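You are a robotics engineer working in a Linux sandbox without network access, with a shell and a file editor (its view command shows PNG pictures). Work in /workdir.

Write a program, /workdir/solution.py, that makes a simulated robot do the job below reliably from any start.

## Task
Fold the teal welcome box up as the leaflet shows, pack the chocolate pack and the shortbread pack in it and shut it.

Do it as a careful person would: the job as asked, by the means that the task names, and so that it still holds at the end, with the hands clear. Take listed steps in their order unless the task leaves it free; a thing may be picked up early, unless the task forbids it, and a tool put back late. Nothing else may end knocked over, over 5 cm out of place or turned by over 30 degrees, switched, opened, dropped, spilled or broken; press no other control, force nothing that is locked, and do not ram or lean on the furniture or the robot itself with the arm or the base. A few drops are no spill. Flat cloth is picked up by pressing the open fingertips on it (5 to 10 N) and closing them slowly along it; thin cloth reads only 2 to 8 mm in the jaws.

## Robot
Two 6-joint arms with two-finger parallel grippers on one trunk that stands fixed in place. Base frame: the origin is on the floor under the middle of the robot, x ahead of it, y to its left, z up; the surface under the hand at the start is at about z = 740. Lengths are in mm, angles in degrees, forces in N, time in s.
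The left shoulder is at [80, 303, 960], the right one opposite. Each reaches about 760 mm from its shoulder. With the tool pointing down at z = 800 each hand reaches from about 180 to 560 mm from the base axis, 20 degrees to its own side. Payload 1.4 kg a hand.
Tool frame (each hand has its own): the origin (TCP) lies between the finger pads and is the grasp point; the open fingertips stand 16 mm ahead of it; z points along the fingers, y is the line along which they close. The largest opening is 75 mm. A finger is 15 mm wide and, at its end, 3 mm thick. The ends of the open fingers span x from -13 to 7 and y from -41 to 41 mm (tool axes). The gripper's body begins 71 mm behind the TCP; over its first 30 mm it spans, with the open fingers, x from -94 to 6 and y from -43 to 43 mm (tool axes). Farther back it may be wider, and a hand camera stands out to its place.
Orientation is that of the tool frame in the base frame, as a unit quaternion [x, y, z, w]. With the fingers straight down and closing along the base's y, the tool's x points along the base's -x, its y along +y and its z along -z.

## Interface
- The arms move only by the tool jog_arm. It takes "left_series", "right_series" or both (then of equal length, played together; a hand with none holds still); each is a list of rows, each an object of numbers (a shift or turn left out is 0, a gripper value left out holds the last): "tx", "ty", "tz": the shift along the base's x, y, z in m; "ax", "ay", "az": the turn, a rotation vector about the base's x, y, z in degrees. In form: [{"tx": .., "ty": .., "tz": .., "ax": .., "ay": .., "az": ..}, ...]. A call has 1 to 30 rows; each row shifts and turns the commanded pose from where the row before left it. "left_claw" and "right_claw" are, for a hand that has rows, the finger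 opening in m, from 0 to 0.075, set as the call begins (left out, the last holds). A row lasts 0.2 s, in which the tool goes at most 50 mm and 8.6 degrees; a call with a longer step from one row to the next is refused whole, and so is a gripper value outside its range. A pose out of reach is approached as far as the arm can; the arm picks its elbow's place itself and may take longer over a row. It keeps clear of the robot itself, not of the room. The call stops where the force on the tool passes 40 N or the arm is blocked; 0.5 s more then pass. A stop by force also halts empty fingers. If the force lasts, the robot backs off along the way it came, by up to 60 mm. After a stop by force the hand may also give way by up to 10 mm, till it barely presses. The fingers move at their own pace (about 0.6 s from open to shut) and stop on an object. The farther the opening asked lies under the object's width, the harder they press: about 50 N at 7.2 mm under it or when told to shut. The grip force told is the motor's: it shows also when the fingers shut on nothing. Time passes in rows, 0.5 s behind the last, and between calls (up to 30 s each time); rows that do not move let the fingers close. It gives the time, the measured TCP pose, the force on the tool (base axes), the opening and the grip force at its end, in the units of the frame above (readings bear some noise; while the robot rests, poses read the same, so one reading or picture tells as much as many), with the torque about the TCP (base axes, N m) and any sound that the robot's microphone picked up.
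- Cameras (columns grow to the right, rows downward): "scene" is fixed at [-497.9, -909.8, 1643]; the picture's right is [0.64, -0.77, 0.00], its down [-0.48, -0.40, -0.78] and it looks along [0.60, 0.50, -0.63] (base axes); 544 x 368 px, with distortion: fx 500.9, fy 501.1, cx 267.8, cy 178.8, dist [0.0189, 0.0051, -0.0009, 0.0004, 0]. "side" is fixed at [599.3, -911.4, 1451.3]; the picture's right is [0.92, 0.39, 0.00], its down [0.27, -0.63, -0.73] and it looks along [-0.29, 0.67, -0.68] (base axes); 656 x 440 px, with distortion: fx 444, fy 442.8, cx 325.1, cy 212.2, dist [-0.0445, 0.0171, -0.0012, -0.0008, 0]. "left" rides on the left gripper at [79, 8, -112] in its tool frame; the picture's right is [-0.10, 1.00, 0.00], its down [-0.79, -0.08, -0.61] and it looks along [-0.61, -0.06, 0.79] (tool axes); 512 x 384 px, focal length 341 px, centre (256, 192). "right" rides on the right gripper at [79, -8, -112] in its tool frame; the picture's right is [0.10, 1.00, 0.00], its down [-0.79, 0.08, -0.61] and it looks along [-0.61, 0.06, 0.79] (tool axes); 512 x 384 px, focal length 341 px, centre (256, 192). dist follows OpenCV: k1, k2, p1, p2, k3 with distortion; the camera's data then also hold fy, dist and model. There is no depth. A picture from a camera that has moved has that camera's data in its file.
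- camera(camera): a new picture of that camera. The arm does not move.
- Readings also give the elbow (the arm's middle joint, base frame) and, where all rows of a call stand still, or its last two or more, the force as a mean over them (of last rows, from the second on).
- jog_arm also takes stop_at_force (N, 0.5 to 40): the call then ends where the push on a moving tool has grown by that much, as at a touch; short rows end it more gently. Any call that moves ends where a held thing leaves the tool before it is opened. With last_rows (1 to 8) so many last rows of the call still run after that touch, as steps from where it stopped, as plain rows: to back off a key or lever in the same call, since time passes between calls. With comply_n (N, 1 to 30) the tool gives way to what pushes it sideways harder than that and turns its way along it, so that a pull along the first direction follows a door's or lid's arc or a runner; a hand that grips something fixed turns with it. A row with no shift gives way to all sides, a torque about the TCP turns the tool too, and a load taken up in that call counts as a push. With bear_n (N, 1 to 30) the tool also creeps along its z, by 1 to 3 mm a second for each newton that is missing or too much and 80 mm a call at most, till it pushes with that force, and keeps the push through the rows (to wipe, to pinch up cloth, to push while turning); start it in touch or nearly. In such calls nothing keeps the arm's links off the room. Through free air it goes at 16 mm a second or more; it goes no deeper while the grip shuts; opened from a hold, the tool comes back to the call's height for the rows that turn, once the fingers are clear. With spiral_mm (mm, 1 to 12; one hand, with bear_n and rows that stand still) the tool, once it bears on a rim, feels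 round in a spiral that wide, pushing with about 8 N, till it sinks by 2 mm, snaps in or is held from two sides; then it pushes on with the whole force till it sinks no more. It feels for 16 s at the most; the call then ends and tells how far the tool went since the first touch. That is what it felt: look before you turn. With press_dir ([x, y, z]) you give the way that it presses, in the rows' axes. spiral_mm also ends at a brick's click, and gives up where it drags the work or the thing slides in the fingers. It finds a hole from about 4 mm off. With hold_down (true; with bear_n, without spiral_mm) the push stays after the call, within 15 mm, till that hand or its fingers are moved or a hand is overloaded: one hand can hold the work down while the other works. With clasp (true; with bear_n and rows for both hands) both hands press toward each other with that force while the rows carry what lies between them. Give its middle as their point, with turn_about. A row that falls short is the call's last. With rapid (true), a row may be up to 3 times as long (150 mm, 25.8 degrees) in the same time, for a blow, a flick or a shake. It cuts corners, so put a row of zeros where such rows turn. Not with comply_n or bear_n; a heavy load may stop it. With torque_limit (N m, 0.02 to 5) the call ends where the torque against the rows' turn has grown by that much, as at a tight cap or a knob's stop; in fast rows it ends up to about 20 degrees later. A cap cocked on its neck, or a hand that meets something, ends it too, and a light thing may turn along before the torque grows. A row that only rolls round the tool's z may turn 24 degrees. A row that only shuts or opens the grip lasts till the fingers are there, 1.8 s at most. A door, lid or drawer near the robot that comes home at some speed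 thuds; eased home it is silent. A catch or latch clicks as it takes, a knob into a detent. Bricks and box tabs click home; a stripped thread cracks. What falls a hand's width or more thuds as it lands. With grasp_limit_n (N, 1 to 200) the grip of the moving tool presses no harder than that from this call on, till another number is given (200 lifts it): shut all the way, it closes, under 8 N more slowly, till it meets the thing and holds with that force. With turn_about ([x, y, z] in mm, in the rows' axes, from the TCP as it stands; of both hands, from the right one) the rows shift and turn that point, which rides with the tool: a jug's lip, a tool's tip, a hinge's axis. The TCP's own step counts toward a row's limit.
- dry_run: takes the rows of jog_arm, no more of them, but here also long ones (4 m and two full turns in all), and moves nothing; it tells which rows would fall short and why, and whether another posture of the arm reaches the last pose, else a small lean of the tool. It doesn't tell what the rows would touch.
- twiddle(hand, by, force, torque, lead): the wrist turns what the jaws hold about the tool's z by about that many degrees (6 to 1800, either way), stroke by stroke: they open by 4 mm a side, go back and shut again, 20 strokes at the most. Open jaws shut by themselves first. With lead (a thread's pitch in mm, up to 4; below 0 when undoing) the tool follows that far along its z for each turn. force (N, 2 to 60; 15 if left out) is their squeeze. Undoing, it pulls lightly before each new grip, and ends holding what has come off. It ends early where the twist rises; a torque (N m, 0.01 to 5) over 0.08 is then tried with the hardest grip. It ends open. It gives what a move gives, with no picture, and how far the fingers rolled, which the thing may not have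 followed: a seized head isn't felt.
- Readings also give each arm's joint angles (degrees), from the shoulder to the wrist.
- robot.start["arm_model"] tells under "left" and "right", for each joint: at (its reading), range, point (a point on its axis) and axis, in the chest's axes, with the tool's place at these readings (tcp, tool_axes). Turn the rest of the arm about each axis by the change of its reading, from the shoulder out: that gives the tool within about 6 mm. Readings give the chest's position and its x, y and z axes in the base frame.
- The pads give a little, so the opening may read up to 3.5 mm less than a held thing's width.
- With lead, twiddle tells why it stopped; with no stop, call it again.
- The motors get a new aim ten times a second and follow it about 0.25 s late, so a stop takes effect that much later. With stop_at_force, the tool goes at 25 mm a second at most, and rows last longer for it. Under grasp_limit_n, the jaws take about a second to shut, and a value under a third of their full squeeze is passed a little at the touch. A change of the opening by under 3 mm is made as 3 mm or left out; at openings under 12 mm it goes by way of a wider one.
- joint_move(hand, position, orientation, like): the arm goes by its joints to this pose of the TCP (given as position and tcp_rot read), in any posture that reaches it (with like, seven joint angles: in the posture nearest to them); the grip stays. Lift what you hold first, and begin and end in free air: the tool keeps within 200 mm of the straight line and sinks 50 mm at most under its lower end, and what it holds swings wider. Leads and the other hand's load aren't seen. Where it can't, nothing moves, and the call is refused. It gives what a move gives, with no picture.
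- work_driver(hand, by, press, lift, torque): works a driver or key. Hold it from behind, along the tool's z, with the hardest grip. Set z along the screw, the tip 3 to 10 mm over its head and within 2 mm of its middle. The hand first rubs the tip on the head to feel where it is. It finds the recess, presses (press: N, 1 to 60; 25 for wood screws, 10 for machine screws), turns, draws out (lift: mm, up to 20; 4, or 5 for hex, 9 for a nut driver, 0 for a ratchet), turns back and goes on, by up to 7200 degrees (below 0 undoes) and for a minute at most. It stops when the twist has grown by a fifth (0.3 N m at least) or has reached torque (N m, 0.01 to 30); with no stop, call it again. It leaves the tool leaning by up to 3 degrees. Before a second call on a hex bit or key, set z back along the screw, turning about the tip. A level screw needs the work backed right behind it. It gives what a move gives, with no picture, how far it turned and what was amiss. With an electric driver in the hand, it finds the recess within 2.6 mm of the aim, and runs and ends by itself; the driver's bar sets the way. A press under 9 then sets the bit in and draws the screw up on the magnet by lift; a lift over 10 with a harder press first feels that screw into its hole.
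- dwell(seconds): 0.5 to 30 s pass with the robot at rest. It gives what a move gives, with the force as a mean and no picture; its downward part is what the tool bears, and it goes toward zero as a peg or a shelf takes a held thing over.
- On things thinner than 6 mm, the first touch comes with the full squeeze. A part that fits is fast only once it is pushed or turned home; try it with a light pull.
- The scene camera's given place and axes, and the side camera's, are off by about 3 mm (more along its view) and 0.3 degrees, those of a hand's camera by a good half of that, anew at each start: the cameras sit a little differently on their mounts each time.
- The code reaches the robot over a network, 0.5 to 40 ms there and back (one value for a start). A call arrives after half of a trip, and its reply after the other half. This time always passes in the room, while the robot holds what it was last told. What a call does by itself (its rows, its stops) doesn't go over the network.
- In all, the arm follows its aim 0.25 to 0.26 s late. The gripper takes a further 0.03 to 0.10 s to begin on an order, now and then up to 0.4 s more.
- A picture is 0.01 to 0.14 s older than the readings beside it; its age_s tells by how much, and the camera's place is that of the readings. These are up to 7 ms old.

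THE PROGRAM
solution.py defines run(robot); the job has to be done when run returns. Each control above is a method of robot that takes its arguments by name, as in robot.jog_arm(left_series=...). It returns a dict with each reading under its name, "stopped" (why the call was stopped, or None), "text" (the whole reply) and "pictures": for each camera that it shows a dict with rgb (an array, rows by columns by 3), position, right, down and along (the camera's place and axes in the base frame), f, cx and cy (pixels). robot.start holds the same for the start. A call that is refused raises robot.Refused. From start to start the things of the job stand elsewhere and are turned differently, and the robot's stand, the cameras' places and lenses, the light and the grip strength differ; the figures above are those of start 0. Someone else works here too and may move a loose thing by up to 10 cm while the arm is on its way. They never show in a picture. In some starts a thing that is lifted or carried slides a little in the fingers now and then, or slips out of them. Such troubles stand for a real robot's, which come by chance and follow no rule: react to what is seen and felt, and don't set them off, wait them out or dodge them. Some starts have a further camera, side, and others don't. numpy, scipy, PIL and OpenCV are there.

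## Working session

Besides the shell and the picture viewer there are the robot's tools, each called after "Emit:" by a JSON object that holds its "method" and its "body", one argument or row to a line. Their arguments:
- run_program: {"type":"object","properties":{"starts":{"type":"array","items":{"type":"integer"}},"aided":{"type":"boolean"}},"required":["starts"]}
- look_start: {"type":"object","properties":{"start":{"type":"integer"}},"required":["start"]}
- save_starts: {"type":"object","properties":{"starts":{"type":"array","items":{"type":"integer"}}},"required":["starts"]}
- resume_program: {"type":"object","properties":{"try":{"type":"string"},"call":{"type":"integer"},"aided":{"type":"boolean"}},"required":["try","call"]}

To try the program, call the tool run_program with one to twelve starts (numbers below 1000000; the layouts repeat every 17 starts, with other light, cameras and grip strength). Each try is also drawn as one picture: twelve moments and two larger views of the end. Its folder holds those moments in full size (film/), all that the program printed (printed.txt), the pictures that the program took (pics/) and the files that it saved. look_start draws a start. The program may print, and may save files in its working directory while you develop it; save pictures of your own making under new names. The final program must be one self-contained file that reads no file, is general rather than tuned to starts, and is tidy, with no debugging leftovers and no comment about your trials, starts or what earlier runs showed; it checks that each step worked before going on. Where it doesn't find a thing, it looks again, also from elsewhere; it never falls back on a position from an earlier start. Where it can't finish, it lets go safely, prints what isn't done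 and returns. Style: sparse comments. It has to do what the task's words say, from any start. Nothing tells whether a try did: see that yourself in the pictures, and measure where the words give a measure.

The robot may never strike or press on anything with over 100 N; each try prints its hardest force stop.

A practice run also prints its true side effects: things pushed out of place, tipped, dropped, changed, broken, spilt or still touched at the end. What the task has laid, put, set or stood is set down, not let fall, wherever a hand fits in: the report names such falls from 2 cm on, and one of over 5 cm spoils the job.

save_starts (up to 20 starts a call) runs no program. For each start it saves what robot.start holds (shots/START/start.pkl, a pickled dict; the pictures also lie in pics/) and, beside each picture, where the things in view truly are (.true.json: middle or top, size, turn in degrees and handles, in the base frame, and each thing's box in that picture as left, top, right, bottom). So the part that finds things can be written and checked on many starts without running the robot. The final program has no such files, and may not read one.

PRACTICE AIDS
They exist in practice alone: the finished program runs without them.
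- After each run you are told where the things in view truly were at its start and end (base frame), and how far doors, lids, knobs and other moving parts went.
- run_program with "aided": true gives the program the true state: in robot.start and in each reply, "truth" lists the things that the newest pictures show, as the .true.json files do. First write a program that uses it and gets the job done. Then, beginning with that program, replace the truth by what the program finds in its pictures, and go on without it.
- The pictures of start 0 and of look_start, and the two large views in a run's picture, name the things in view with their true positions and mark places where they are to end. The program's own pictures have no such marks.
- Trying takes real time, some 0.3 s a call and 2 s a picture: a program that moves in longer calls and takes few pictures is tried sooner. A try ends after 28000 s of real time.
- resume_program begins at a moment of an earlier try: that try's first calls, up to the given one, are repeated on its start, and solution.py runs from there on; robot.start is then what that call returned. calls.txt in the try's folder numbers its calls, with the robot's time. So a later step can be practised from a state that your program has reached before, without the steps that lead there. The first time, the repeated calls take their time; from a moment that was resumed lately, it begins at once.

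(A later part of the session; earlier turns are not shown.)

```bash
cd /workdir/dev && cat packs.py harness.py xb.py x21.py; cat /tmp/ed.py
```

```text
from shut import *

# ---------------------------------------------------------------- the packs


class Carry:
    """A pack taken across its width and set down at a goal."""

    def __init__(self, pack, goal, hand, flip, lean, shift, laps):
        self.hand, self.pack, self.goal, self.options = hand, pack, goal, (hand, flip, lean, shift, laps)
        along = heading(pack.yaw / RAD)
        self.R = frame(-UP + np.tan(lean * RAD) * along, flip * np.cross(UP, along))
        self.p = pack.centre - np.sign(lean) * shift * along - self.R @ [-3, 0, 8]
        self.p[2] = pack.centre[2] - pack.size[2] / 2 + 4 - self.R[2] @ lowest_corner(self.R, [0])
        self.turn, self.width = (goal.yaw - pack.yaw) % np.pi - laps * np.pi, pack.size[1]
        self.opening = 75 if pack.centre[2] - pack.size[2] / 2 < TABLE + 1 else self.width + 12
        self.cost = abs(lean) / 60 + abs(self.turn) / 20 + shift / 40

    def load(self, t, height=0.0):
        return self.pack.moved(*(t * (self.goal.centre - self.pack.centre) + height * UP), t * self.turn)

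    def pose(self, t, height=0.0):
        R = rz(t * self.turn)
        return self.load(t, height).centre + R @ (self.p - self.pack.centre), R @ self.R

    def outline(self):
        return [(*self.pose(0, height), self.opening, 0 * UP) for height in (0, 60)] + [
            (*self.pose(t, height), self.width + 8, 0 * UP) for t, height in ((0.33, 70), (0.67, 70), (1, 70), (1, 0))]


class Rake(Hold):
    """Shut fingertips set behind a pack's long side, which take it along."""

    def __init__(self, cell, pack, way, shift, turn, lean, spin):
        top = pack.centre[2] + pack.size[2] / 2
        side = np.r_[(pack.centre - unit(way) * pack.size[1] / 2 + shift * heading(pack.yaw / RAD))[:2], top - 12]
        super().__init__(cell, 0, 'left', np.linspace(side, side + way, 9), turn, lean, spin)
        fingers = hand_cloud(0) @ self.R.T + self.p
        self.path -= unit(way) * (((fingers[fingers[:, 2] < top + 3] - side) @ unit(way)).max() + 5)
        self.p, self.way, self.cost = self.path[0], way, abs(shift) / 100 + lean / 100


class Packer(Closer):
    def sight_pack(self, name, views):
        """Take the best sight of a pack in these views as its place, and tell how good it is."""
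        pack, share = max((find_pack(view, name) for view in views if view), key=lambda found: found[1], default=(None, 0))
        if share > 0.3:
            if np.abs(self.in_box(pack.centre)[:2]).max() < 85:
                pack, share = max((find_pack(view, name, TABLE + 2 * HALF) for view in views if view), key=lambda found: found[1])
            self.packs[name] = pack or self.packs.get(name)
        self.note('sight', name and None, name, round(share, 2), self.robot.pack_error(name, pack))
        return share

    def spot_pack(self, name):
        """Look at a pack from close by; where it is not at its place, look round for it."""
        for tries in range(7):
            if name in self.packs and self.sight_pack(name, [self.peer('left', self.packs[name].centre, 210 + 20 * tries)]) > 0.86 - 0.05 * tries:
                return self.packs[name]
            if tries or name not in self.packs:
                at = ((380, 200), (520, 100), (330, -30), (420, 380), (480, -120), (250, 150), (620, 200))[tries]
                self.sight_pack(name, [self.peer('left', at, 360, OVERVIEW), self.belief.view('scene', self.picture('scene'))])
        raise Trouble(f'the {name} pack is not to be seen')

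    def carry(self, name, goal):
        """Move a pack to a goal; one that no hand can take is first raked nearer."""
        pack = self.packs.pop(name)
        moves = self.choose([Carry(pack, goal, hand, flip, lean, shift, laps) for hand in SIGN for flip in (1, -1)
                             for lean in range(-40, 41, 10) for shift in (0, 28) for laps in (0, 1)], ()) if pack.size[2] < 30 else []
        self.packs[name] = pack
        if not moves:
            return self.rake(name)
        move = moves[0]
        hand, arm = move.hand, self.arms[move.hand]
        self.note('carry', None, name, move.options, round(move.fit, 2))
        self.park(OTHER[hand])
        self.travel(hand, *move.pose(0, 60), move.opening)
        self.go(hand, *move.pose(0, 26), 12)
        self.settle(hand, *move.pose(0, 26), 2.5, 3)
        self.go(hand, *move.pose(0), 8)
        self.grip(hand, move.width + 4, 1)
        self.grip(hand, move.width - 3.5)
        self.note('took', hand, arm.grip)
        if arm.grip < 5 or abs(arm.width - move.width + 1.5) > 4:
            self.grip(hand, move.opening)
            raise Trouble(f'the {name} pack was missed')
        p, R = arm.pose()
        move.p = move.p + np.outer(*[heading(pack.yaw / RAD)] * 2) @ (p - move.p) + UP * (p - move.p)[2]
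        if not self.ferry(name, move, 0, 1):
            self.ferry(name, move, 1, 0)
        self.grip(hand, move.width + 8, 2)
        p, R = arm.pose()
        self.go(hand, p + 75 * UP, R, 12)

    def ferry(self, name, move, start, end):
        """Take the held pack low over what lies on its way and set it down; tell whether it came right down."""
        hand = move.hand
        del self.packs[name]
        things = self.space(hand, ()).things.data
        steps = np.linspace(start, end, int(max(np.linalg.norm(move.goal.centre - move.pack.centre) / 18, abs(move.turn) / RAD / 6)) + 2)
        under = [(np.abs((things - load.centre) @ rz(load.yaw))[:, :2] < load.size[:2] / 2 + 30).all(1) & (things[:, 2] < TABLE + 60)
                 for load in map(move.load, steps)]
        heights = [things[near, 2].max(initial=TABLE) - TABLE + 17 for near in under]
        self.packs[name] = move.load(start)
        self.go(hand, *move.pose(start, heights[0]), 10, force=UP)
        for part in np.array_split(np.arange(len(steps)), len(steps) // 5 + 1):
            self.packs[name] = move.load(steps[part[len(part) // 2]])
            self.follow({hand: [move.pose(steps[k], max(heights[max(k - 1, 0):k + 2])) for k in part]}, force={hand: UP}, rest=0)
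        self.packs[name] = move.load(end)
        for height in (heights[-1], 8):
            self.go(hand, *move.pose(end, height), 10, force=UP)
            self.settle(hand, *move.pose(end, height), 2.5, 3)
        self.go(hand, *move.pose(end, -2), 5, force=-UP)
        self.note('carried', hand, self.arms[hand].grip, self.arms[hand].pose()[0][2] - move.pose(end)[0][2])
        return self.arms[hand].pose()[0][2] < move.pose(end, 12)[0][2]

    def rake(self, name):
        """Rake a pack toward the left hand's reach; one that stands on its edge falls flat by that."""
        pack = self.packs.pop(name)
        aside = heading(pack.yaw / RAD + 90)
        aside *= np.sign(aside @ ([350, 250, TABLE] - pack.centre))
        ways = [far * aside for far in (70, 45, 25) if self.has_room(pack.moved(*(far * aside), 0), 6)][:1]
        rakes = self.choose([Rake(self, pack, way, shift, turn, lean, spin) for way in ways for shift in (-40, -20, 0, 20, 40)
                             for turn in (-30, 0, 30) for lean in (0, 20, 35, 42, 48) for spin in (90, 180, 270)], ())
        self.packs[name] = pack
        if not rakes:
            raise Trouble(f'the {name} pack is out of reach')
        self.note('pull', None, name, rakes[0].way, rakes[0].options, round(rakes[0].fit, 2), rakes[0].cost)
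        self.park('right')
        self.slide(rakes[:1])
        self.packs[name] = pack.moved(*(0.7 * rakes[0].way), 0)

    def has_room(self, pack, gap):
        """Whether a pack would lie on the table and clear of all else."""
        corners = pack.corners()
        others = cKDTree(np.vstack([self.fixtures, box_cloud(self.belief.place, self.belief.angles)] +
                                   [surface(other.corners(), 6) for other in self.packs.values() if other.size[0] != pack.size[0]]))
        return corners[:, 0].min() > self.rim[0] + 8 and corners[:, 1].max() < self.rim[1] - 8 and others.query(surface(corners, 12))[0].min() > gap

    def clear_table(self):
        """Put the packs aside, out of the way of the folding."""
        for _ in range(8):
            names = [name for name, pack in self.packs.items() if pack.corners()[:, 1].min() < 235]
            if not names:
                return
            name = max(names, key=lambda name: self.packs[name].centre[1])
            self.spot_pack(name)
            size = PACKS[name]
            goals = [Pack(size, [x, y, TABLE + size[2] / 2], 0) for y in (330, 305, 280, 268, 400) for x in (350, 490, 400, 440, 300)]
            goals = [goal for goal in goals if self.has_room(goal, 24)]
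            if not goals:
                raise Trouble(f'there is no room for the {name} pack')
            self.carry(name, goals[0])
            self.spot_pack(name)
        raise Trouble('the packs stay in the way')

    def stowed(self, name):
        corners = self.in_box(self.packs[name].corners())
        return self.packs[name].size[2] < 30 and np.abs(corners[:, 0]).max() < 80 and -63 < corners[:, 1].min() and corners[:, 1].max() < 72

    def stow(self, name):
        """Lay a pack in the tray, in that half which the other leaves free."""
        others = [self.in_box(pack.centre) for other, pack in self.packs.items() if other != name and other not in self.loose()]
        self.locate('left')
        pack = self.spot_pack(name)
        if not self.stowed(name):
            x = -37 * (np.sign(others[0][0]) if others else 1 if name in self.loose() else -np.sign(self.in_box(pack.centre)[0]))
            self.carry(name, Pack(PACKS[name], self.spot(x, 4, 2 * HALF + PACKS[name][2] / 2), self.belief.place[2] + np.pi / 2))
            self.spot_pack(name)


OVERVIEW = (-0.55, 0, 0.83)


import pickle as _pk, copy as _cp, os as _os
np.set_printoptions(precision=1, suppress=True, linewidth=200)
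_LOG = open('log.txt', 'w'); MOCK = bool(_os.environ.get('MOCK'))
def log(*a):
    print(*a, file=_LOG, flush=True)
class Spy:
    def __init__(self, robot, n=0):
        self._r, self.n, self.start, self.Refused = robot, n, robot.start, robot.Refused
        self.truth, self.trace, self.job, self.t, self.loud, self.said = {}, [], None, 0, 0, {}
        self.note(robot.start)
    def note(self, r):
        for t in r.get('truth') or []:
            self.truth[t['name'].replace('teal welcome ', '')] = t
    def __getattr__(self, name):
        f = getattr(self._r, name)
        def call(**k):
            r = f(**k); self.n += 1; self.note(r); self.t = r.get('time', self.t)
            extra = [l for l in r['text'].split('\n') if l and not l.startswith(('stops so far', 'time', 'left_', 'right_', 'chest', 'right joints', 'left joints', 'taken', 'stops so far'))]
            if extra:
                self.loud = getattr(self, 'loud', 0) + 1 if 'out of reach' in extra[0] else 0
                if self.loud < 4: log('   !', self.n, name, ' | '.join(extra).replace('out of reach, approached as far as the arm can', 'short')[:260])
            self.trace.append((self.n, name, k, {a: b for a, b in r.items() if a != 'pictures'}, {h: (a.cmd, a.push.copy(), a.synced) for h, a in self.job.arms.items()} if self.job else None))
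            return r
        return call
    SHORT = {'right side': 'side+', 'left side': 'side-', 'right front ear': 'front ear+', 'left front ear': 'front ear-', 'right back ear': 'back ear+', 'left back ear': 'back ear-', 'front wall': 'front', 'wall top': 'top', 'inner wall': 'inner', 'back wall': 'back', 'lid': 'lid', 'lid flap': 'flap', 'right lid wing': 'wing+', 'left lid wing': 'wing-'}
    def angles(self):
        return {s: self.truth['box ' + n]['now'] for n, s in self.SHORT.items() if 'box ' + n in self.truth}
    def pack_error(self, name, pack):
        t = self.truth.get(name + ' pack')
        if not t or not pack: return '-'
        return f"err {(pack.centre - t['centre']).round(0)} {(pack.yaw / RAD - t['yaw'] + 90) % 180 - 90:.0f} true {t['centre']} y{t['yaw']:.0f} t{t['tilt']}"
    def tell(self):
        b = self.truth.get('box')
        if not b: return ''
        return f"T {b['centre'][0]:.0f},{b['centre'][1]:.0f} y{b['yaw']:.0f} " + (f"z{b['centre'][2]:.0f} t{b['tilt']} " if b['tilt'] or b['centre'][2] > 743 else '') + self.news()
    def news(self):
        out = {k: v for k, v in self.angles().items() if abs(v - self.said.get(k, 0)) > 1.6}; self.said.update(out)
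        return ' '.join(f"{k.replace('ront ','').replace('ack ','')}={v:.0f}" for k, v in out.items())
def save(job, tag, say=True):
    d = {'arms': {h: dict(a.__dict__) for h, a in job.arms.items()}, 'x': job.belief.x, 'P': job.belief.P, 'n': job.robot.n, 'truth': job.robot.truth,
         'job': {k: v for k, v in job.__dict__.items() if k not in ('arms', 'belief', 'robot', 'packs')}, 'packs': {n: dict(p.__dict__) for n, p in job.packs.items()}}
    _pk.dump(d, open(f'ck_{tag}.pkl', 'wb'))
    if say: log('== checkpoint', tag, 'call', job.robot.n, 't', job.robot.t)
def load(cls, robot, path):
    d = _pk.load(open(path, 'rb')); job = cls.__new__(cls); job.__dict__.update(d['job'])
    job.robot = Spy(robot, d['n']); job.robot.truth = {**d['truth'], **job.robot.truth}; job.robot.job = job; job.arms = {}
    for h, a in d['arms'].items():
        job.arms[h] = Arm.__new__(Arm); job.arms[h].__dict__.update({k: v for k, v in a.items() if not hasattr(Arm, k)})
    job.packs = {}
    for n, p in d.get('packs', {}).items(): job.packs[n] = Pack.__new__(Pack); job.packs[n].__dict__.update(p)
    job.rim = getattr(job, 'rim', np.array([150, 500.])); job.belief = Belief(job.arms, job.packs); job.belief.x, job.belief.P = d['x'], d['P']
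    if MOCK: robot.adopt(job)
    return job
def finish(job):
    _pk.dump(job.robot.trace, open('trace.pkl', 'wb'))

_look = Cell.look
def _logged_look(self, name, *sweep):
    if MOCK: return True
    pic = self.picture(name)
    _pk.dump((name, pic, {h: dict(a.__dict__) for h, a in self.arms.items()}, self.belief.x.copy(), self.belief.P.copy(), dict(self.robot.truth)), open(f'v{self.robot.n:03d}.pkl', 'wb'))
    v, share = self.belief.update(name, pic, *sweep)
    log('look', self.robot.n, name, round(share, 2), self.belief.place[:2], round(self.belief.place[2] / RAD, 1), 'err', ' '.join(f"{k.replace('ront ','').replace('ack ','')}{self.belief.angle(k) - v:+.0f}" for k, v in self.robot.angles().items() if abs(self.belief.angle(k) - v) > 2.5), '|', self.robot.tell())
    return share > SURE
Cell.look = _logged_look
def snap(self, name):
    if MOCK: return
    pic = self.picture(name)
    _pk.dump((name, pic, {h: dict(a.__dict__) for h, a in self.arms.items()}, self.belief.x.copy(), self.belief.P.copy(), dict(self.robot.truth)), open(f'v{self.robot.n:03d}.pkl', 'wb'))
Cell.snap = snap
def _note(self, tag, P=None, *more):
    s = ''
    if hasattr(P, 'foot'):
        A = self.arms[P.hand]; t = P.tips(A) - P.origin
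        s = f"in {t[0] @ P.out:.1f} {t[0][2]:.1f} out {t[1] @ P.out:.1f} {t[1][2]:.1f} w {A.width} g {A.grip} F {A.force[2]:.0f}"
    elif isinstance(P, str):
        A = self.arms[P]; p, R = A.pose(); s = f'tip {self.in_box(p + 16 * R[:, 2])} w {A.width}'
    log(self.robot.n, tag, s, *more, self.robot.tell())
Cell.note = _note
def tell_angles(J, guess={}):
    for n, a in (guess if MOCK else J.robot.angles()).items(): J.belief.expect(n, a, 1.5)
_check = Cell.check
def _told_check(J, hand, name, spread=10.0):
    if MOCK: J.survey(hand); return J.belief.angle(name)
    n = J.robot.n; _check(J, hand, name, spread)
    log('   seen', name, round(J.belief.angle(name)), 'true', round(J.robot.angles().get(name, -99)), 'in', J.robot.n - n)
    return J.belief.angle(name)
Cell.check = _told_check
def begin(robot):
    robot = Spy(robot); J = Job(robot); robot.job = J
    return J
def resume(robot, path):
    J = load(Job, robot, '/workdir/runs/' + path)
    for a in J.arms.values():
        if not MOCK and a.hand + '_position' in robot.start: a.read(robot.start)
    return J
def guarded(J, f):
    import traceback, time
    t = time.process_time()
    try: f()
    except Trouble as e: log('END', e)
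    except Exception: log(traceback.format_exc())
    finally: log('cpu', round(time.process_time() - t), 'calls', J.robot.n, 'time', J.robot.t); finish(J)
def run(robot):
    J = begin(robot)
    def f():
        J.explore(); save(J, 'cal'); J.finish()
    guarded(J, f)
import os
os.chdir('/workdir/dev')
def sub(f, a, b, n=1):
    s = open(f).read(); assert a in s, (f, a); open(f, 'w').write(s.replace(a, b) if n == 0 else s.replace(a, b, n))
def cut(f, a, b, new=''):
    s = open(f).read(); i = s.index(a); j = s.index(b, i) if b else len(s); open(f, 'w').write(s[:i] + new + s[j:])
```

```bash
cd /workdir/dev && sed -n 1,400p see.py | sed -n '/^class Belief/,$p'
```

```text
class Belief:
    """Joint Gaussian estimate of both arms' calibration, the fixed cameras, the box's place and its creases."""
    SLOT = {'left': slice(0, 31), 'right': slice(31, 62), 'scene': slice(62, 68), 'side': slice(68, 74)}
    BOX = slice(74, 77 + len(CREASES))

    def __init__(self, arms, packs):
        self.arms, self.packs = arms, packs
        self.tilt = np.zeros(2)
        fixed = np.r_[3, 3, 3, np.full(3, 0.3 * RAD)]
        self.x = np.r_[CAL_MEAN, CAL_MEAN, np.zeros(15 + len(CREASES))]
        self.P = np.diag(np.r_[CAL_SD, CAL_SD, fixed, fixed, 10, 10, 0.05, np.full(len(CREASES), 1e-3)] ** 2)

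    @property
    def place(self):
        return self.x[74:77]

    @property
    def angles(self):
        return self.x[77:]

    @property
    def state(self):
        return np.r_[self.x[self.BOX], self.tilt]

    def angle(self, name):
        return self.angles[CREASES.index(name)] / RAD

    def doubt(self, name):
        k = 77 + CREASES.index(name)
        return np.sqrt(self.P[k, k]) / RAD

    def loosen(self, mm=0.0, turn=0.0, creases=0.0):
        self.P[self.BOX, self.BOX] += np.diag(np.r_[mm, mm, turn * RAD, creases * RAD * (self.angles > 0.1)] ** 2)

    def expect(self, name, degrees, spread):
        k = 77 + CREASES.index(name)
        self.x[k], self.P[k], self.P[:, k] = degrees * RAD, 0, 0
        self.P[k, k] = (spread * RAD) ** 2

    def assume(self, state):
        """Expect the box in a state that a hand should have left it in."""
        self.place[:] = state[:3]
        for name, now, angle in zip(CREASES, self.angles.copy(), state[3:]):
            if abs(angle - now) > 1e-3:
                self.expect(name, angle / RAD, 8)

    def camera(self, name, picture, values):
        if name in self.arms:
            return self.arms[name].camera(values)
        return picture['position'] + values[:3], rot(values[3:]) @ camera_axes(picture)

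    def view(self, name, picture):
        view = View(picture, *self.camera(name, picture, self.x[self.SLOT[name]]))
        view.hide_arms(self.arms, name if name in self.arms else None)
        view.level = teal_level(view)
        return view

    def sensitivity(self, name, picture):
        """How the camera's pose, the box's place and the creases follow from the state."""
        slot = self.SLOT[name]
        C0, R0 = self.camera(name, picture, self.x[slot])
        A = np.zeros((9 + len(CREASES), len(self.x)))
        A[6:, self.BOX] = np.eye(3 + len(CREASES))
        for k in range(slot.start, slot.stop):
            values = self.x[slot].copy()
            values[k - slot.start] += 1e-4
            C, R = self.camera(name, picture, values)
            D = R @ R0.T
            A[:6, k] = np.r_[C - C0, D[2, 1], D[0, 2], D[1, 0]] * 1e4
        return A

    def update(self, name, picture, free=None, scores=None):
        """Fit the model to a picture and return the share of its edges that was found. The crease free may
        stand at any angle; how well each of SWEEP fits is added to scores."""
        sight = Sight(self, name, picture)
        y = np.zeros(len(sight.S))
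        if sight.vague > 1.5 * RAD:
            turn_camera_onto_box(sight.view, self.place, self.angles)
            y[3:6] = rotvec(sight.view.R @ sight.R.T)
        skip = MOVED_BY[:, CREASES.index(free)] if free else np.zeros(len(NAMES), bool)
        fit = sight.fit(y, skip)
        for far in (40, 140):
            if fit.share < 0.82 and sight.vague < 1.5 * RAD:
                fit = max(fit, sight.refit(far, skip), key=lambda f: f.merit)
        sight.anew = fit.anew
        if free and fit.share > 0.5:
            total, k = scores + sight.sweep(fit.y, free), 9 + CREASES.index(free)
            fit.y[k] = SWEEP[total.argmax()] * RAD - self.angles[k - 9]
            fit = sight.fit(fit.y, skip & False, (5, 3, 2.5), [k], 4 * RAD)
            if fit.share > SURE:
                scores[:] = total
        sight.view.marks = fit
        if fit.share > SURE:
            for k, (value, spread) in fit.anew.items():
                j = self.BOX.start + k - 6
                self.x[j], self.P[j], self.P[:, j] = self.x[j] + value, 0, 0
                self.P[j, j] = spread ** 2
            K = self.P @ sight.A.T @ np.linalg.inv(fit.S)
            self.x += K @ (fit.y - fit.mean)
            self.P -= K @ (fit.S - fit.after) @ K.T
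            self.P = (self.P + self.P.T) / 2
            for hand, arm in self.arms.items():
                arm.cal = self.x[self.SLOT[hand]].copy()
        return sight.view, fit.share


SWEEP = np.arange(-6, 153, 3.0)
SURE = 0.72


class Sight:
    """One picture against the belief. The unknowns are the changes of the camera's pose, the box's place and the creases."""

    def __init__(self, belief, name, picture):
        self.view, self.box, self.A = belief.view(name, picture), belief.x[belief.BOX].copy(), belief.sensitivity(name, picture)
        for pack in belief.packs.values():
            self.view.fill(self.view.hidden, pack.corners(3), hull=True)
        self.C, self.R, self.S = self.view.C, self.view.R, self.A @ belief.P @ self.A.T
        self.vague, self.anew = np.sqrt(np.trace(self.S[3:6, 3:6])), {}
        shift, turn = (0.6 + 150 * self.vague ** 2, 0.12 * RAD + 0.3 * self.vague ** 2) if name in SIGN else (0.2, 0.02 * RAD)
        self.S[:6, :6] += np.diag(np.repeat([shift, turn], 3) ** 2)

    def edges(self, y):
        self.view.C, self.view.R = self.C + y[:3], rot(y[3:6]) @ self.R
        return visible_edges(self.view, self.box[:3] + y[6:9], self.box[3:] + y[9:])

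    def fit(self, y, skip, limits=(22, 16, 11, 7, 5, 3, 2.5), anew=(), spread=0.0):
        """Unknowns listed in anew forget what was believed and begin at y."""
        fit = SimpleNamespace(y=y.copy(), mean=np.zeros(len(y)), S=self.S.copy(), share=0.0, merit=0.0,
                              anew={**self.anew, **{k: (y[k], s) for k, s in zip(anew, np.ones(len(anew)) * spread)}})
        for k, (value, sd) in fit.anew.items():
            fit.mean[k], fit.S[k], fit.S[:, k] = value, 0, 0
            fit.S[k, k] = sd ** 2
        prior = np.linalg.inv(fit.S)
        for limit in limits:
            uv, n, J, panel = self.edges(fit.y)
            uv, n, J = (a[~skip[panel]] for a in (uv, n, J))
            if len(uv) < 10:
                fit.share = fit.merit = 0.0
                break
            reach = np.clip(3.5 * np.sqrt(((J @ fit.S) * J).sum(1)), 2.5, limit)
            offset, found = find_edges(self.view, uv, n, reach)
            move = np.zeros(len(y))
            for _ in range(3):
                weight = found / (1 + ((offset - J @ move) / (0.25 * reach)) ** 2) / (0.6 + 0.1 * reach) ** 2
                fit.after = np.linalg.inv(J.T @ (J * weight[:, None]) + prior)
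                move = fit.after @ (J.T @ (weight * offset) - prior @ (fit.y - fit.mean))
            fit.y += move
            fit.uv, fit.good, fit.rest = uv, found & (np.abs(offset - J @ move) < 1.2), offset - J @ move
            fit.share, fit.merit = fit.good.sum() / max(len(uv), 25), 2 * fit.good.sum() - len(uv) - 15 * bool(fit.anew)
        return fit

    def refit(self, far, skip):
        """Fit as if the box had been moved."""
        y = np.zeros(len(self.S))
        self.view.C, self.view.R = self.C, self.R
        y[6:9] = slide_box_onto_teal(self.view, self.box[:3], self.box[3:], far) - self.box[:3]
        return self.fit(y, skip, anew=[6, 7, 8], spread=np.array([8, 8, 3 * RAD]))

    def sweep(self, y, name):
        """For each angle of one crease, the edges that are found less those that are missing."""
        k, y, scores = 9 + CREASES.index(name), y.copy(), []
        for angle in SWEEP * RAD:
            y[k] = angle - self.box[k - 6]
            uv, n, J, _ = self.edges(y)
            if len(uv):
                slack = 1.5 + 1.5 * RAD * np.abs(J[:, k])
                offset, found = find_edges(self.view, uv, n, slack + 1)
                scores.append((2 * found / (1 + (offset / slack) ** 4) - 1).sum())
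            else:
                scores.append(0)
        return np.array(scores)


GRID_ORIGIN, GRID_STEP, GRID_SHAPE = np.array([-100.0, -900.0]), 4.0, (300, 420)


def table_grid(z=TABLE):
    cells = np.indices(GRID_SHAPE).transpose(1, 2, 0) * GRID_STEP + GRID_ORIGIN
    return np.concatenate([cells, np.full(GRID_SHAPE + (1,), z)], -1)


def find_blank(views):
    """Place of the flat blank from pictures of the table, and the share of it that shows teal."""
    votes = np.zeros(GRID_SHAPE, np.float32)
    for view in views:
        uv, depth = view.project(table_grid())
        seen = view.inside(uv, depth) & (sample(view.hidden, uv) == 0)
        votes += seen * np.where(sample(view.teal, uv) > view.level, 1, -1)
    votes = np.pad(np.clip(votes, -1, 1), 90)
    best = (-np.inf, None, 1)
    for yaw in np.arange(0, 360, 3) * RAD:
        model = np.zeros((181, 181), np.float32)
        for outline in OUTLINES:
            cv2.fillPoly(model, [np.int32(((outline @ rz(yaw).T)[:, 1::-1] / GRID_STEP + 90) * 8)], 1, shift=3)
        area = model.sum()
        model -= 0.5 * (cv2.dilate(model, np.ones((9, 9), np.uint8)) - model)
        _, value, _, at = cv2.minMaxLoc(cv2.matchTemplate(votes, model, cv2.TM_CCORR))
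        if value > best[0]:
            best = (value, np.r_[GRID_ORIGIN + GRID_STEP * np.array(at[::-1]), yaw], area)
    return best[1], best[0] / best[2]
```

```bash
cd /workdir/dev && ls ../runs | tail -20; ./G 069_start7 170 '^look| nip|checkpoint|seen' | head -50
```

```text
065_start10
066_start10
067_start10
068_start0
068_start12
068_start4
069_start11
069_start13
069_start2
069_start4
069_start7
069_start8
070_start4
071_start4
072_start4
073_start4
074_start4
075_start2
076_start2
077_start11
4 found [611. -36. -0.1] 0.81 [308. -4. 3.6] 1.01 308,-10 y-153 
41 rim [176. 528.] 308,-10 y-153 
41 sight chocolate 0.65 err [-0. 7. 0.] 1 true [421.0, 267.0, 749.0] y93 t0 308,-10 y-153 
43 sight chocolate 0.98 err [2. 6. 0.] 0 true [421.0, 267.0, 749.0] y93 t0 308,-10 y-153 
43 sight shortbread 0.95 err [1. 2. 0.] 0 true [294.0, 238.0, 750.0] y8 t0 308,-10 y-153 
45 sight chocolate 0.98 err [1. 5. 0.] 1 true [421.0, 267.0, 749.0] y93 t0 308,-10 y-153 
45 carry chocolate ('left', -1, 0, 0, 0) 1 308,-10 y-153 
53 took tip [-227.3 -196.8 4.4] w 49.6 21.7 308,-10 y-153 
61 carried tip [-187.9 -280.2 4.7] w 49.6 22.0 0.2 308,-10 y-153 
65 sight chocolate 1.0 err [1. 5. 0.] 0 true [347.0, 324.0, 749.0] y180 t0 308,-10 y-153 
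67 sight shortbread 0.98 err [1. 3. 0.] 0 true [294.0, 238.0, 750.0] y8 t0 308,-10 y-153 
67 carry shortbread ('left', -1, 0, 0, 1) 0.93 308,-10 y-153 
72 took tip [ -99.6 -225. 5.7] w 51.0 20.1 308,-10 y-153 
80 carried tip [-312.6 -214.3 5.9] w 51.0 21.6 0.2 308,-10 y-153 
84 sight shortbread 1.0 err [0. 6. 0.] 0 true [489.0, 324.0, 750.0] y0 t0 308,-10 y-153 
84 drag 1 ('left', -60, 10, 180) ('right', -60, 10, 180) 1 1 308,-10 y-153 
91 short [ 8.5 -1.8] [-24.6 -19.2] 321,-16 y-158 
92 short [-5.1 3.2] [-7.4 -2.2] 325,-23 y-162 
93 short [-5.5 4. ] [-6.4 -1.9] 325,-23 y-162 
94 short [-5. 3.9] [-3.3 -0. ] 325,-23 y-162 
101 drag 1 ('left', -60, 10, 180) ('right', -60, 10, 180) 1 1 325,-23 y-162 
108 short [ 6.6 -1.6] [-19.9 -9.4] 329,-23 y-164 
109 short [-2.5 0.9] [-5.4 -2. ] 329,-26 y-167 
110 short [-3.4 1.7] [-4.6 -1.5] 329,-26 y-167 
111 short [-3.2 1.6] [-2.7 -0.3] 329,-26 y-167 
117 drag 1 ('left', 60, 10, 180) ('right', -60, 10, 180) 1 1 329,-26 y-167 
124 short [ 7.7 -0.5] [-11.7 -2.3] 332,-26 y-168 
125 short [ 0.7 -0.6] [-8.4 -1.5] 332,-26 y-168 
126 short [ 0.5 -0.6] [-6.7 -1.1] 332,-26 y-168 
127 short [ 0.2 -0.3] [-5.1 -0.8] 332,-26 y-168 
134 drag 1 ('left', 60, 10, 180) ('right', -60, 10, 180) 1 1 332,-26 y-169 
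141 short [9.5 0.3] [-8.6 -1.1] 335,-26 y-170 
142 short [ 4.1 -0.7] [-6.9 -0.8] 335,-26 y-170 
143 short [ 3.6 -0.6] [-4.8 -0.3] 335,-26 y-170 
144 short [-2.5 -0.7] [-3.5 -0.2] 336,-26 y-170 
150 bend the side- ('left', -1, 12, -35, 36, 8) None 1 336,-26 y-170 
167 roll 18 50/11 50/10 50/9 49/8 48/0 337,-26 y-170 
173 drag 1 ('left', 60, 10, 180) ('right', 60, 10, 180) 1 1 336,-26 y-170 
180 short [11.5 -0.7] [-9.8 -1.8] 338,-25 y-171 
181 short [ 4.2 -1. ] [-7.3 -1.5] 339,-25 y-171 
182 short [ 3.8 -1. ] [-4.9 -1.1] 339,-25 y-171 
183 short [-2.5 -0.6] [-4.5 -1. ] 340,-25 y-172 
190 drag 1 ('left', 60, 10, 180) ('right', -60, 10, 180) 1 1 340,-25 y-172 
197 short [10.1 -2.1] [-6.7 -1.2] 342,-25 y-172 
198 short [ 9.1 -1.9] [-6.2 -1.5] 342,-25 y-172 
199 short [-3.3 -1.4] [-4.6 -0.5] 344,-25 y-173 
200 short [-3.5 -0.5] [-3.5 -0.5] 344,-25 y-173 
206 drag 1 ('left', 60, 10, 180) ('right', 60, 10, 180) 1 1 344,-25 y-173 
213 short [ 9. -1.8] [-9.7 -1.2] 345,-25 y-173 
214 short [ 7.8 -1.6] [-7.4 -0.8] 345,-25 y-173 
```

```bash
cd /workdir/dev && for s in 2 4 8 11 13; do echo == $s; ./G 069_start$s 170 '^look| nip|checkpoint|seen' | grep -E "drag|short|TROUBLE" | head -14; done
```

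```text
== 2
40 sight shortbread 0.41 err [ 17. -20. 16.] -58 true [475.0, 169.0, 750.0] y-95 t0 427,-183 y157 
42 sight shortbread 0.93 err [-3. -0. 0.] 0 true [475.0, 169.0, 750.0] y-95 t0 427,-183 y157 
44 sight shortbread 0.99 err [-1. 1. 0.] 0 true [475.0, 169.0, 750.0] y-95 t0 427,-183 y157 
44 carry shortbread ('left', 1, 0, 0, 1) 1 427,-183 y157 
62 sight shortbread 0.98 err [-3. -0. 0.] 0 true [351.0, 329.0, 750.0] y179 t0 427,-183 y157 
68 short [-2.6 2.8] 427,-183 y157 
97 drag 1 ('left', 30, 25, 90) ('right', 60, 10, 180) 1 1 427,-183 y157 
104 short [-6. 10.1] [1.2 5.3] 381,-41 y175 
105 short [0.2 1.1] [ 1.5 -2.1] 378,-33 y176 
134 drag 1 ('left', 60, 10, 180) ('right', 60, 10, 180) 1 1 378,-33 y176 
142 short [-12.8 11.1] [3.9 6.4] 377,-31 y176 
143 short [-4.4 3.5] [ 2.2 -1.1] 372,-24 y178 
144 short [-3.7 2.9] [ 1.6 -0.4] 372,-24 y178 
384 TROUBLE stopped in row 2 (right hand): the force on the tool passed its limit at 40 N  422,-17 y-179 
== 4
40 sight shortbread 0.79 err [ 1. -4. 0.] 2 true [401.0, 183.0, 750.0] y-120 t0 427,-196 y-169 
42 sight shortbread 0.96 err [ 0. -4. 0.] 0 true [401.0, 183.0, 750.0] y-120 t0 427,-196 y-169 
44 sight shortbread 0.98 err [ 1. -4. 0.] 0 true [401.0, 183.0, 750.0] y-120 t0 427,-196 y-169 
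44 carry shortbread ('left', 1, 0, 0, 1) 1 427,-196 y-169 
60 sight shortbread 1.0 err [ 0. -5. 0.] -1 true [346.0, 335.0, 750.0] y180 t0 427,-196 y-169 
66 short [-1.8 1.4] 427,-196 y-169 
90 drag 1 ('left', 0, 10, 270) ('right', 60, 10, 180) 1 1 427,-196 y-169 
97 short [-7.4 12.8] [-12.3 15.3] 381,-51 y-177 
98 short [-3.2 -0.7] [-4.1 1.3] 375,-38 y-178 
99 short [-2. -1.] [-3.2 -0.1] 375,-37 y-178 
105 drag 1 ('left', 60, 10, 180) ('right', 60, 10, 180) 1 1 375,-37 y-178 
112 short [-3.2 20.7] [-10.4 19.7] 375,-37 y-178 
113 short [-3. 2.6] [-2.1 -0.2] 372,-21 y-179 
 ! 635 jog_arm right hand short: row 1 (row 1: the arm can't take that pose from this posture; short by 0.0 mm and 3.0 degrees)
== 8
41 sight shortbread 0.81 err [ 0. -0. 0.] 0 true [342.0, 206.0, 750.0] y-107 t0 451,-62 y-155 
43 sight shortbread 0.99 err [ 2. -1. 0.] -0 true [342.0, 206.0, 750.0] y-107 t0 451,-62 y-155 
43 carry shortbread ('left', 1, 0, 0, 1) 1 451,-62 y-155 
60 sight shortbread 0.99 err [2. 1. 0.] 0 true [346.0, 330.0, 750.0] y180 t0 451,-62 y-155 
82 drag 1 ('left', -60, 10, 180) ('right', -30, 10, 180) 1.0 1 451,-62 y-155 
89 short [-7.9 12.7] [-35.4 3.9] 396,-32 y-168 
90 short [-0.4 3. ] [-14. -3.5] 382,-24 y-172 
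91 short [1.4 0.4] [-3.7 -4.3] 377,-22 y-174 
92 short [ 3.4 -1.8] [ 2.4 -5.2] 373,-20 y-175 
99 drag 1 ('left', 60, 10, 180) ('right', 60, 10, 180) 1 1 372,-20 y-175 
106 short [0.5 0.7] [-21.3 1.9] 372,-20 y-175 
107 short [0.6 0.7] [-17.8 1.9] 372,-20 y-175 
108 short [ 0.3 -0.5] [-8.5 0.1] 370,-19 y-176 
109 short [ 0.5 -1.2] [-3.1 -0.9] 369,-18 y-177 
== 11
39 sight shortbread 0.72 err [0. 4. 0.] -0 true [377.0, 97.0, 750.0] y34 t0 455,-233 y174 
41 sight shortbread 0.97 err [1. 3. 0.] 0 true [377.0, 97.0, 750.0] y34 t0 455,-233 y174 
43 sight shortbread 0.99 err [0. 3. 0.] 0 true [377.0, 97.0, 750.0] y34 t0 455,-233 y174 
43 carry shortbread ('left', -1, 0, 0, 1) 1 455,-233 y174 
59 sight shortbread 1.0 err [-0. 5. 0.] -0 true [349.0, 326.0, 750.0] y0 t0 455,-233 y174 
80 drag 1 ('left', -30, 40, 180) ('right', 60, 10, 180) 1 1 455,-233 y174 
87 short [-8.1 6.2] [-8.3 15.1] 381,-51 y179 
88 short [-2.2 -2.8] [-3.5 4.6] 376,-42 y179 
89 short [-1.9 -3.1] [-2.7 3.1] 376,-41 y179 
95 drag 1 ('left', 60, 10, 180) ('right', 60, 10, 180) 1 1 376,-41 y179 
102 short [-7.8 16.3] [-3.7 15.3] 376,-41 y179 
103 short [-3.8 6.9] [-1.8 4.9] 374,-33 y179 
104 short [-2. 0.8] [-0.3 -1.5] 372,-27 y179 
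339 TROUBLE stopped in row 1 (right hand): the force on the tool passed its limit at 40 N  423,-30 y-179 
== 13
39 sight shortbread 0.97 err [-4. 2. 0.] -0 true [347.0, 136.0, 750.0] y-162 t0 413,-302 y167 
41 sight shortbread 0.98 err [0. 1. 0.] -0 true [347.0, 136.0, 750.0] y-162 t0 413,-302 y167 
41 carry shortbread ('left', -1, 0, 0, 1) 1 413,-302 y167 
47 TROUBLE the shortbread pack was missed 413,-302 y167 
55 sight shortbread 0.73 err [0. 4. 0.] 1 true [391.0, 92.0, 750.0] y-163 t0 413,-302 y167 
57 sight shortbread 0.99 err [-0. -1. 0.] 0 true [391.0, 92.0, 750.0] y-163 t0 413,-302 y167 
57 carry shortbread ('left', -1, 0, 0, 1) 1 413,-302 y167 
76 sight shortbread 0.96 err [-3. 1. 0.] 0 true [348.0, 304.0, 750.0] y-180 t0 413,-302 y167 
99 drag 1 ('left', 30, 40, 270) ('right', 60, 10, 180) 1 1 413,-302 y167 
107 short [1.9 3.5] [ 0.9 12.9] 377,-52 y176 
108 short [ 1.2 -0.8] [1.5 6.2] 376,-47 y176 
109 short [-0.2 0.2] [1.1 5.7] 376,-47 y176 
110 short [-0.2 0.1] [1.1 4.7] 376,-47 y176 
117 drag 1 ('left', 60, 10, 180) ('right', 60, 10, 180) 1 1 376,-47 y176 
```

```bash
cd /workdir/runs && grep -h -oE "stopped[^|]{0,200}" 0[5-7]*/log.txt | sed 's/[0-9]\+/N/g' | cut -c1-150 | sort | uniq -c | sort -rn | head; grep -h -oE "heard[^|]{0,100}" */log.txt | sed 's/[0-9]\+/N/g' | cut -c1-80| sort | uniq -c | sort -rn | head -8; grep -n "tilt" /workdir/dev/{see,table,plan,job,folds,ears,front,lid,shut,packs,main,mock,harness,off}.py | cut -c1-140
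```

```text
      7 stopped in row N (left hand): the held thing left the tool; the commanded pose is now the measured one
      6 stopped in row N (right hand): the force on the tool passed its limit at N N (the readings are from after the stop); the commanded pose is now the mea
      4 stopped in row N (right hand): the force on the tool passed its limit at N N (the readings are from after the stop) T N,-N y-N 
      2 stopped in row N (right hand): the held thing left the tool; the commanded pose is now the measured one
      2 stopped in row N (right hand): the force on the tool passed its limit at N N (the readings are from after the stop) T N,-N yN 
      2 stopped in row N (left hand): the held thing left the tool
      1 stopped in row N (right hand): the held thing left the tool T N,-N yN side+=N
      1 stopped in row N (right hand): the held thing left the tool T N,-N y-N side+=N
      1 stopped in row N (left hand): the held thing left the tool T N,-N yN zN tN top=N
      1 stopped in row N (left hand): the held thing left the tool T N,-N yN front=N top=N
      4 heard: click, click T N,N yN 
      2 heard: click, click T N,N yN zN tN top=N inner=N
      2 heard: click, click T N,N yN flap=N
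      2 heard: click, click T N,N y-N back=N
      2 heard: click, click T N,-N yN flap=N
      1 heard: thud
      1 heard: click, click T N,N yN zN tN 
      1 heard: click, click T N,N yN lid=N flap=N wing+=N
/workdir/dev/see.py:206:        self.tilt = np.zeros(2)
/workdir/dev/see.py:221:        return np.r_[self.x[self.BOX], self.tilt]
/workdir/dev/folds.py:112:        tilt = (angle - roll) * RAD
/workdir/dev/folds.py:113:        if tilt < np.pi / 2:
/workdir/dev/folds.py:114:            return roll, self.back * np.cos(roll * RAD) + self.length * np.cos(tilt) - 3
/workdir/dev/folds.py:115:        return roll, (self.back * np.sin(angle * RAD) + HALF * (1 + np.cos(angle * RAD))) / np.sin(tilt) - 3
/workdir/dev/folds.py:163:    def __init__(self, cell, name, tilt, force, hand, flip, lean, shift):
/workdir/dev/folds.py:164:        super().__init__(cell, name, hand, flip, lean, shift, 24, [({}, 0, 0), (tilt, 0, 0), ({'pitch': 0, 'roll':
/workdir/dev/folds.py:216:    def props(self, hand, names, force, **tilt):
/workdir/dev/folds.py:218:            [Prop(self, name, tilt, force, hand, flip, lean, shift) for flip in (1, -1) for lean in range(-45, 46,
/workdir/dev/folds.py:350:            self.belief.tilt = hold.states[1][-2:]
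/workdir/dev/folds.py:359:            flat, tilt = hold.states[0], self.belief.tilt
/workdir/dev/folds.py:360:            self.follow({hold.hand: [hold.pose(np.r_[flat[:-2], tilt * share]) for share in np.linspace(1, 0, 6 if
/workdir/dev/folds.py:361:            self.belief.tilt = np.zeros(2)
/workdir/dev/folds.py:473:            self.belief.tilt = state[-2:]
/workdir/dev/folds.py:479:            if self.belief.tilt.any():
/workdir/dev/front.py:8:    def __init__(self, cell, hand, flip, lean, tilt):
/workdir/dev/front.py:10:        self.hand, self.flip, self.tilt, self.options = hand, flip, tilt, (hand, flip, lean, tilt)
/workdir/dev/front.py:14:        self.cost = abs(lean) / 200 + abs(tilt - 30) / 60
/workdir/dev/front.py:22:        R = rot(-self.axis * self.tilt * np.clip((125 - bend) / 65, 0, 1) * RAD) @ self.R
/workdir/dev/front.py:93:            Roll(self, 'left', flip, lean, tilt) for flip in (1, -1) for lean in range(-30, 31, 15) for tilt in (28
/workdir/dev/main.py:107:        self.belief.tilt = np.zeros(2)
/workdir/dev/harness.py:33:        return f"err {(pack.centre - t['centre']).round(0)} {(pack.yaw / RAD - t['yaw'] + 90) % 180 - 90:.0f} tru
/workdir/dev/harness.py:37:        return f"T {b['centre'][0]:.0f},{b['centre'][1]:.0f} y{b['yaw']:.0f} " + (f"z{b['centre'][2]:.0f} t{b['ti
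```

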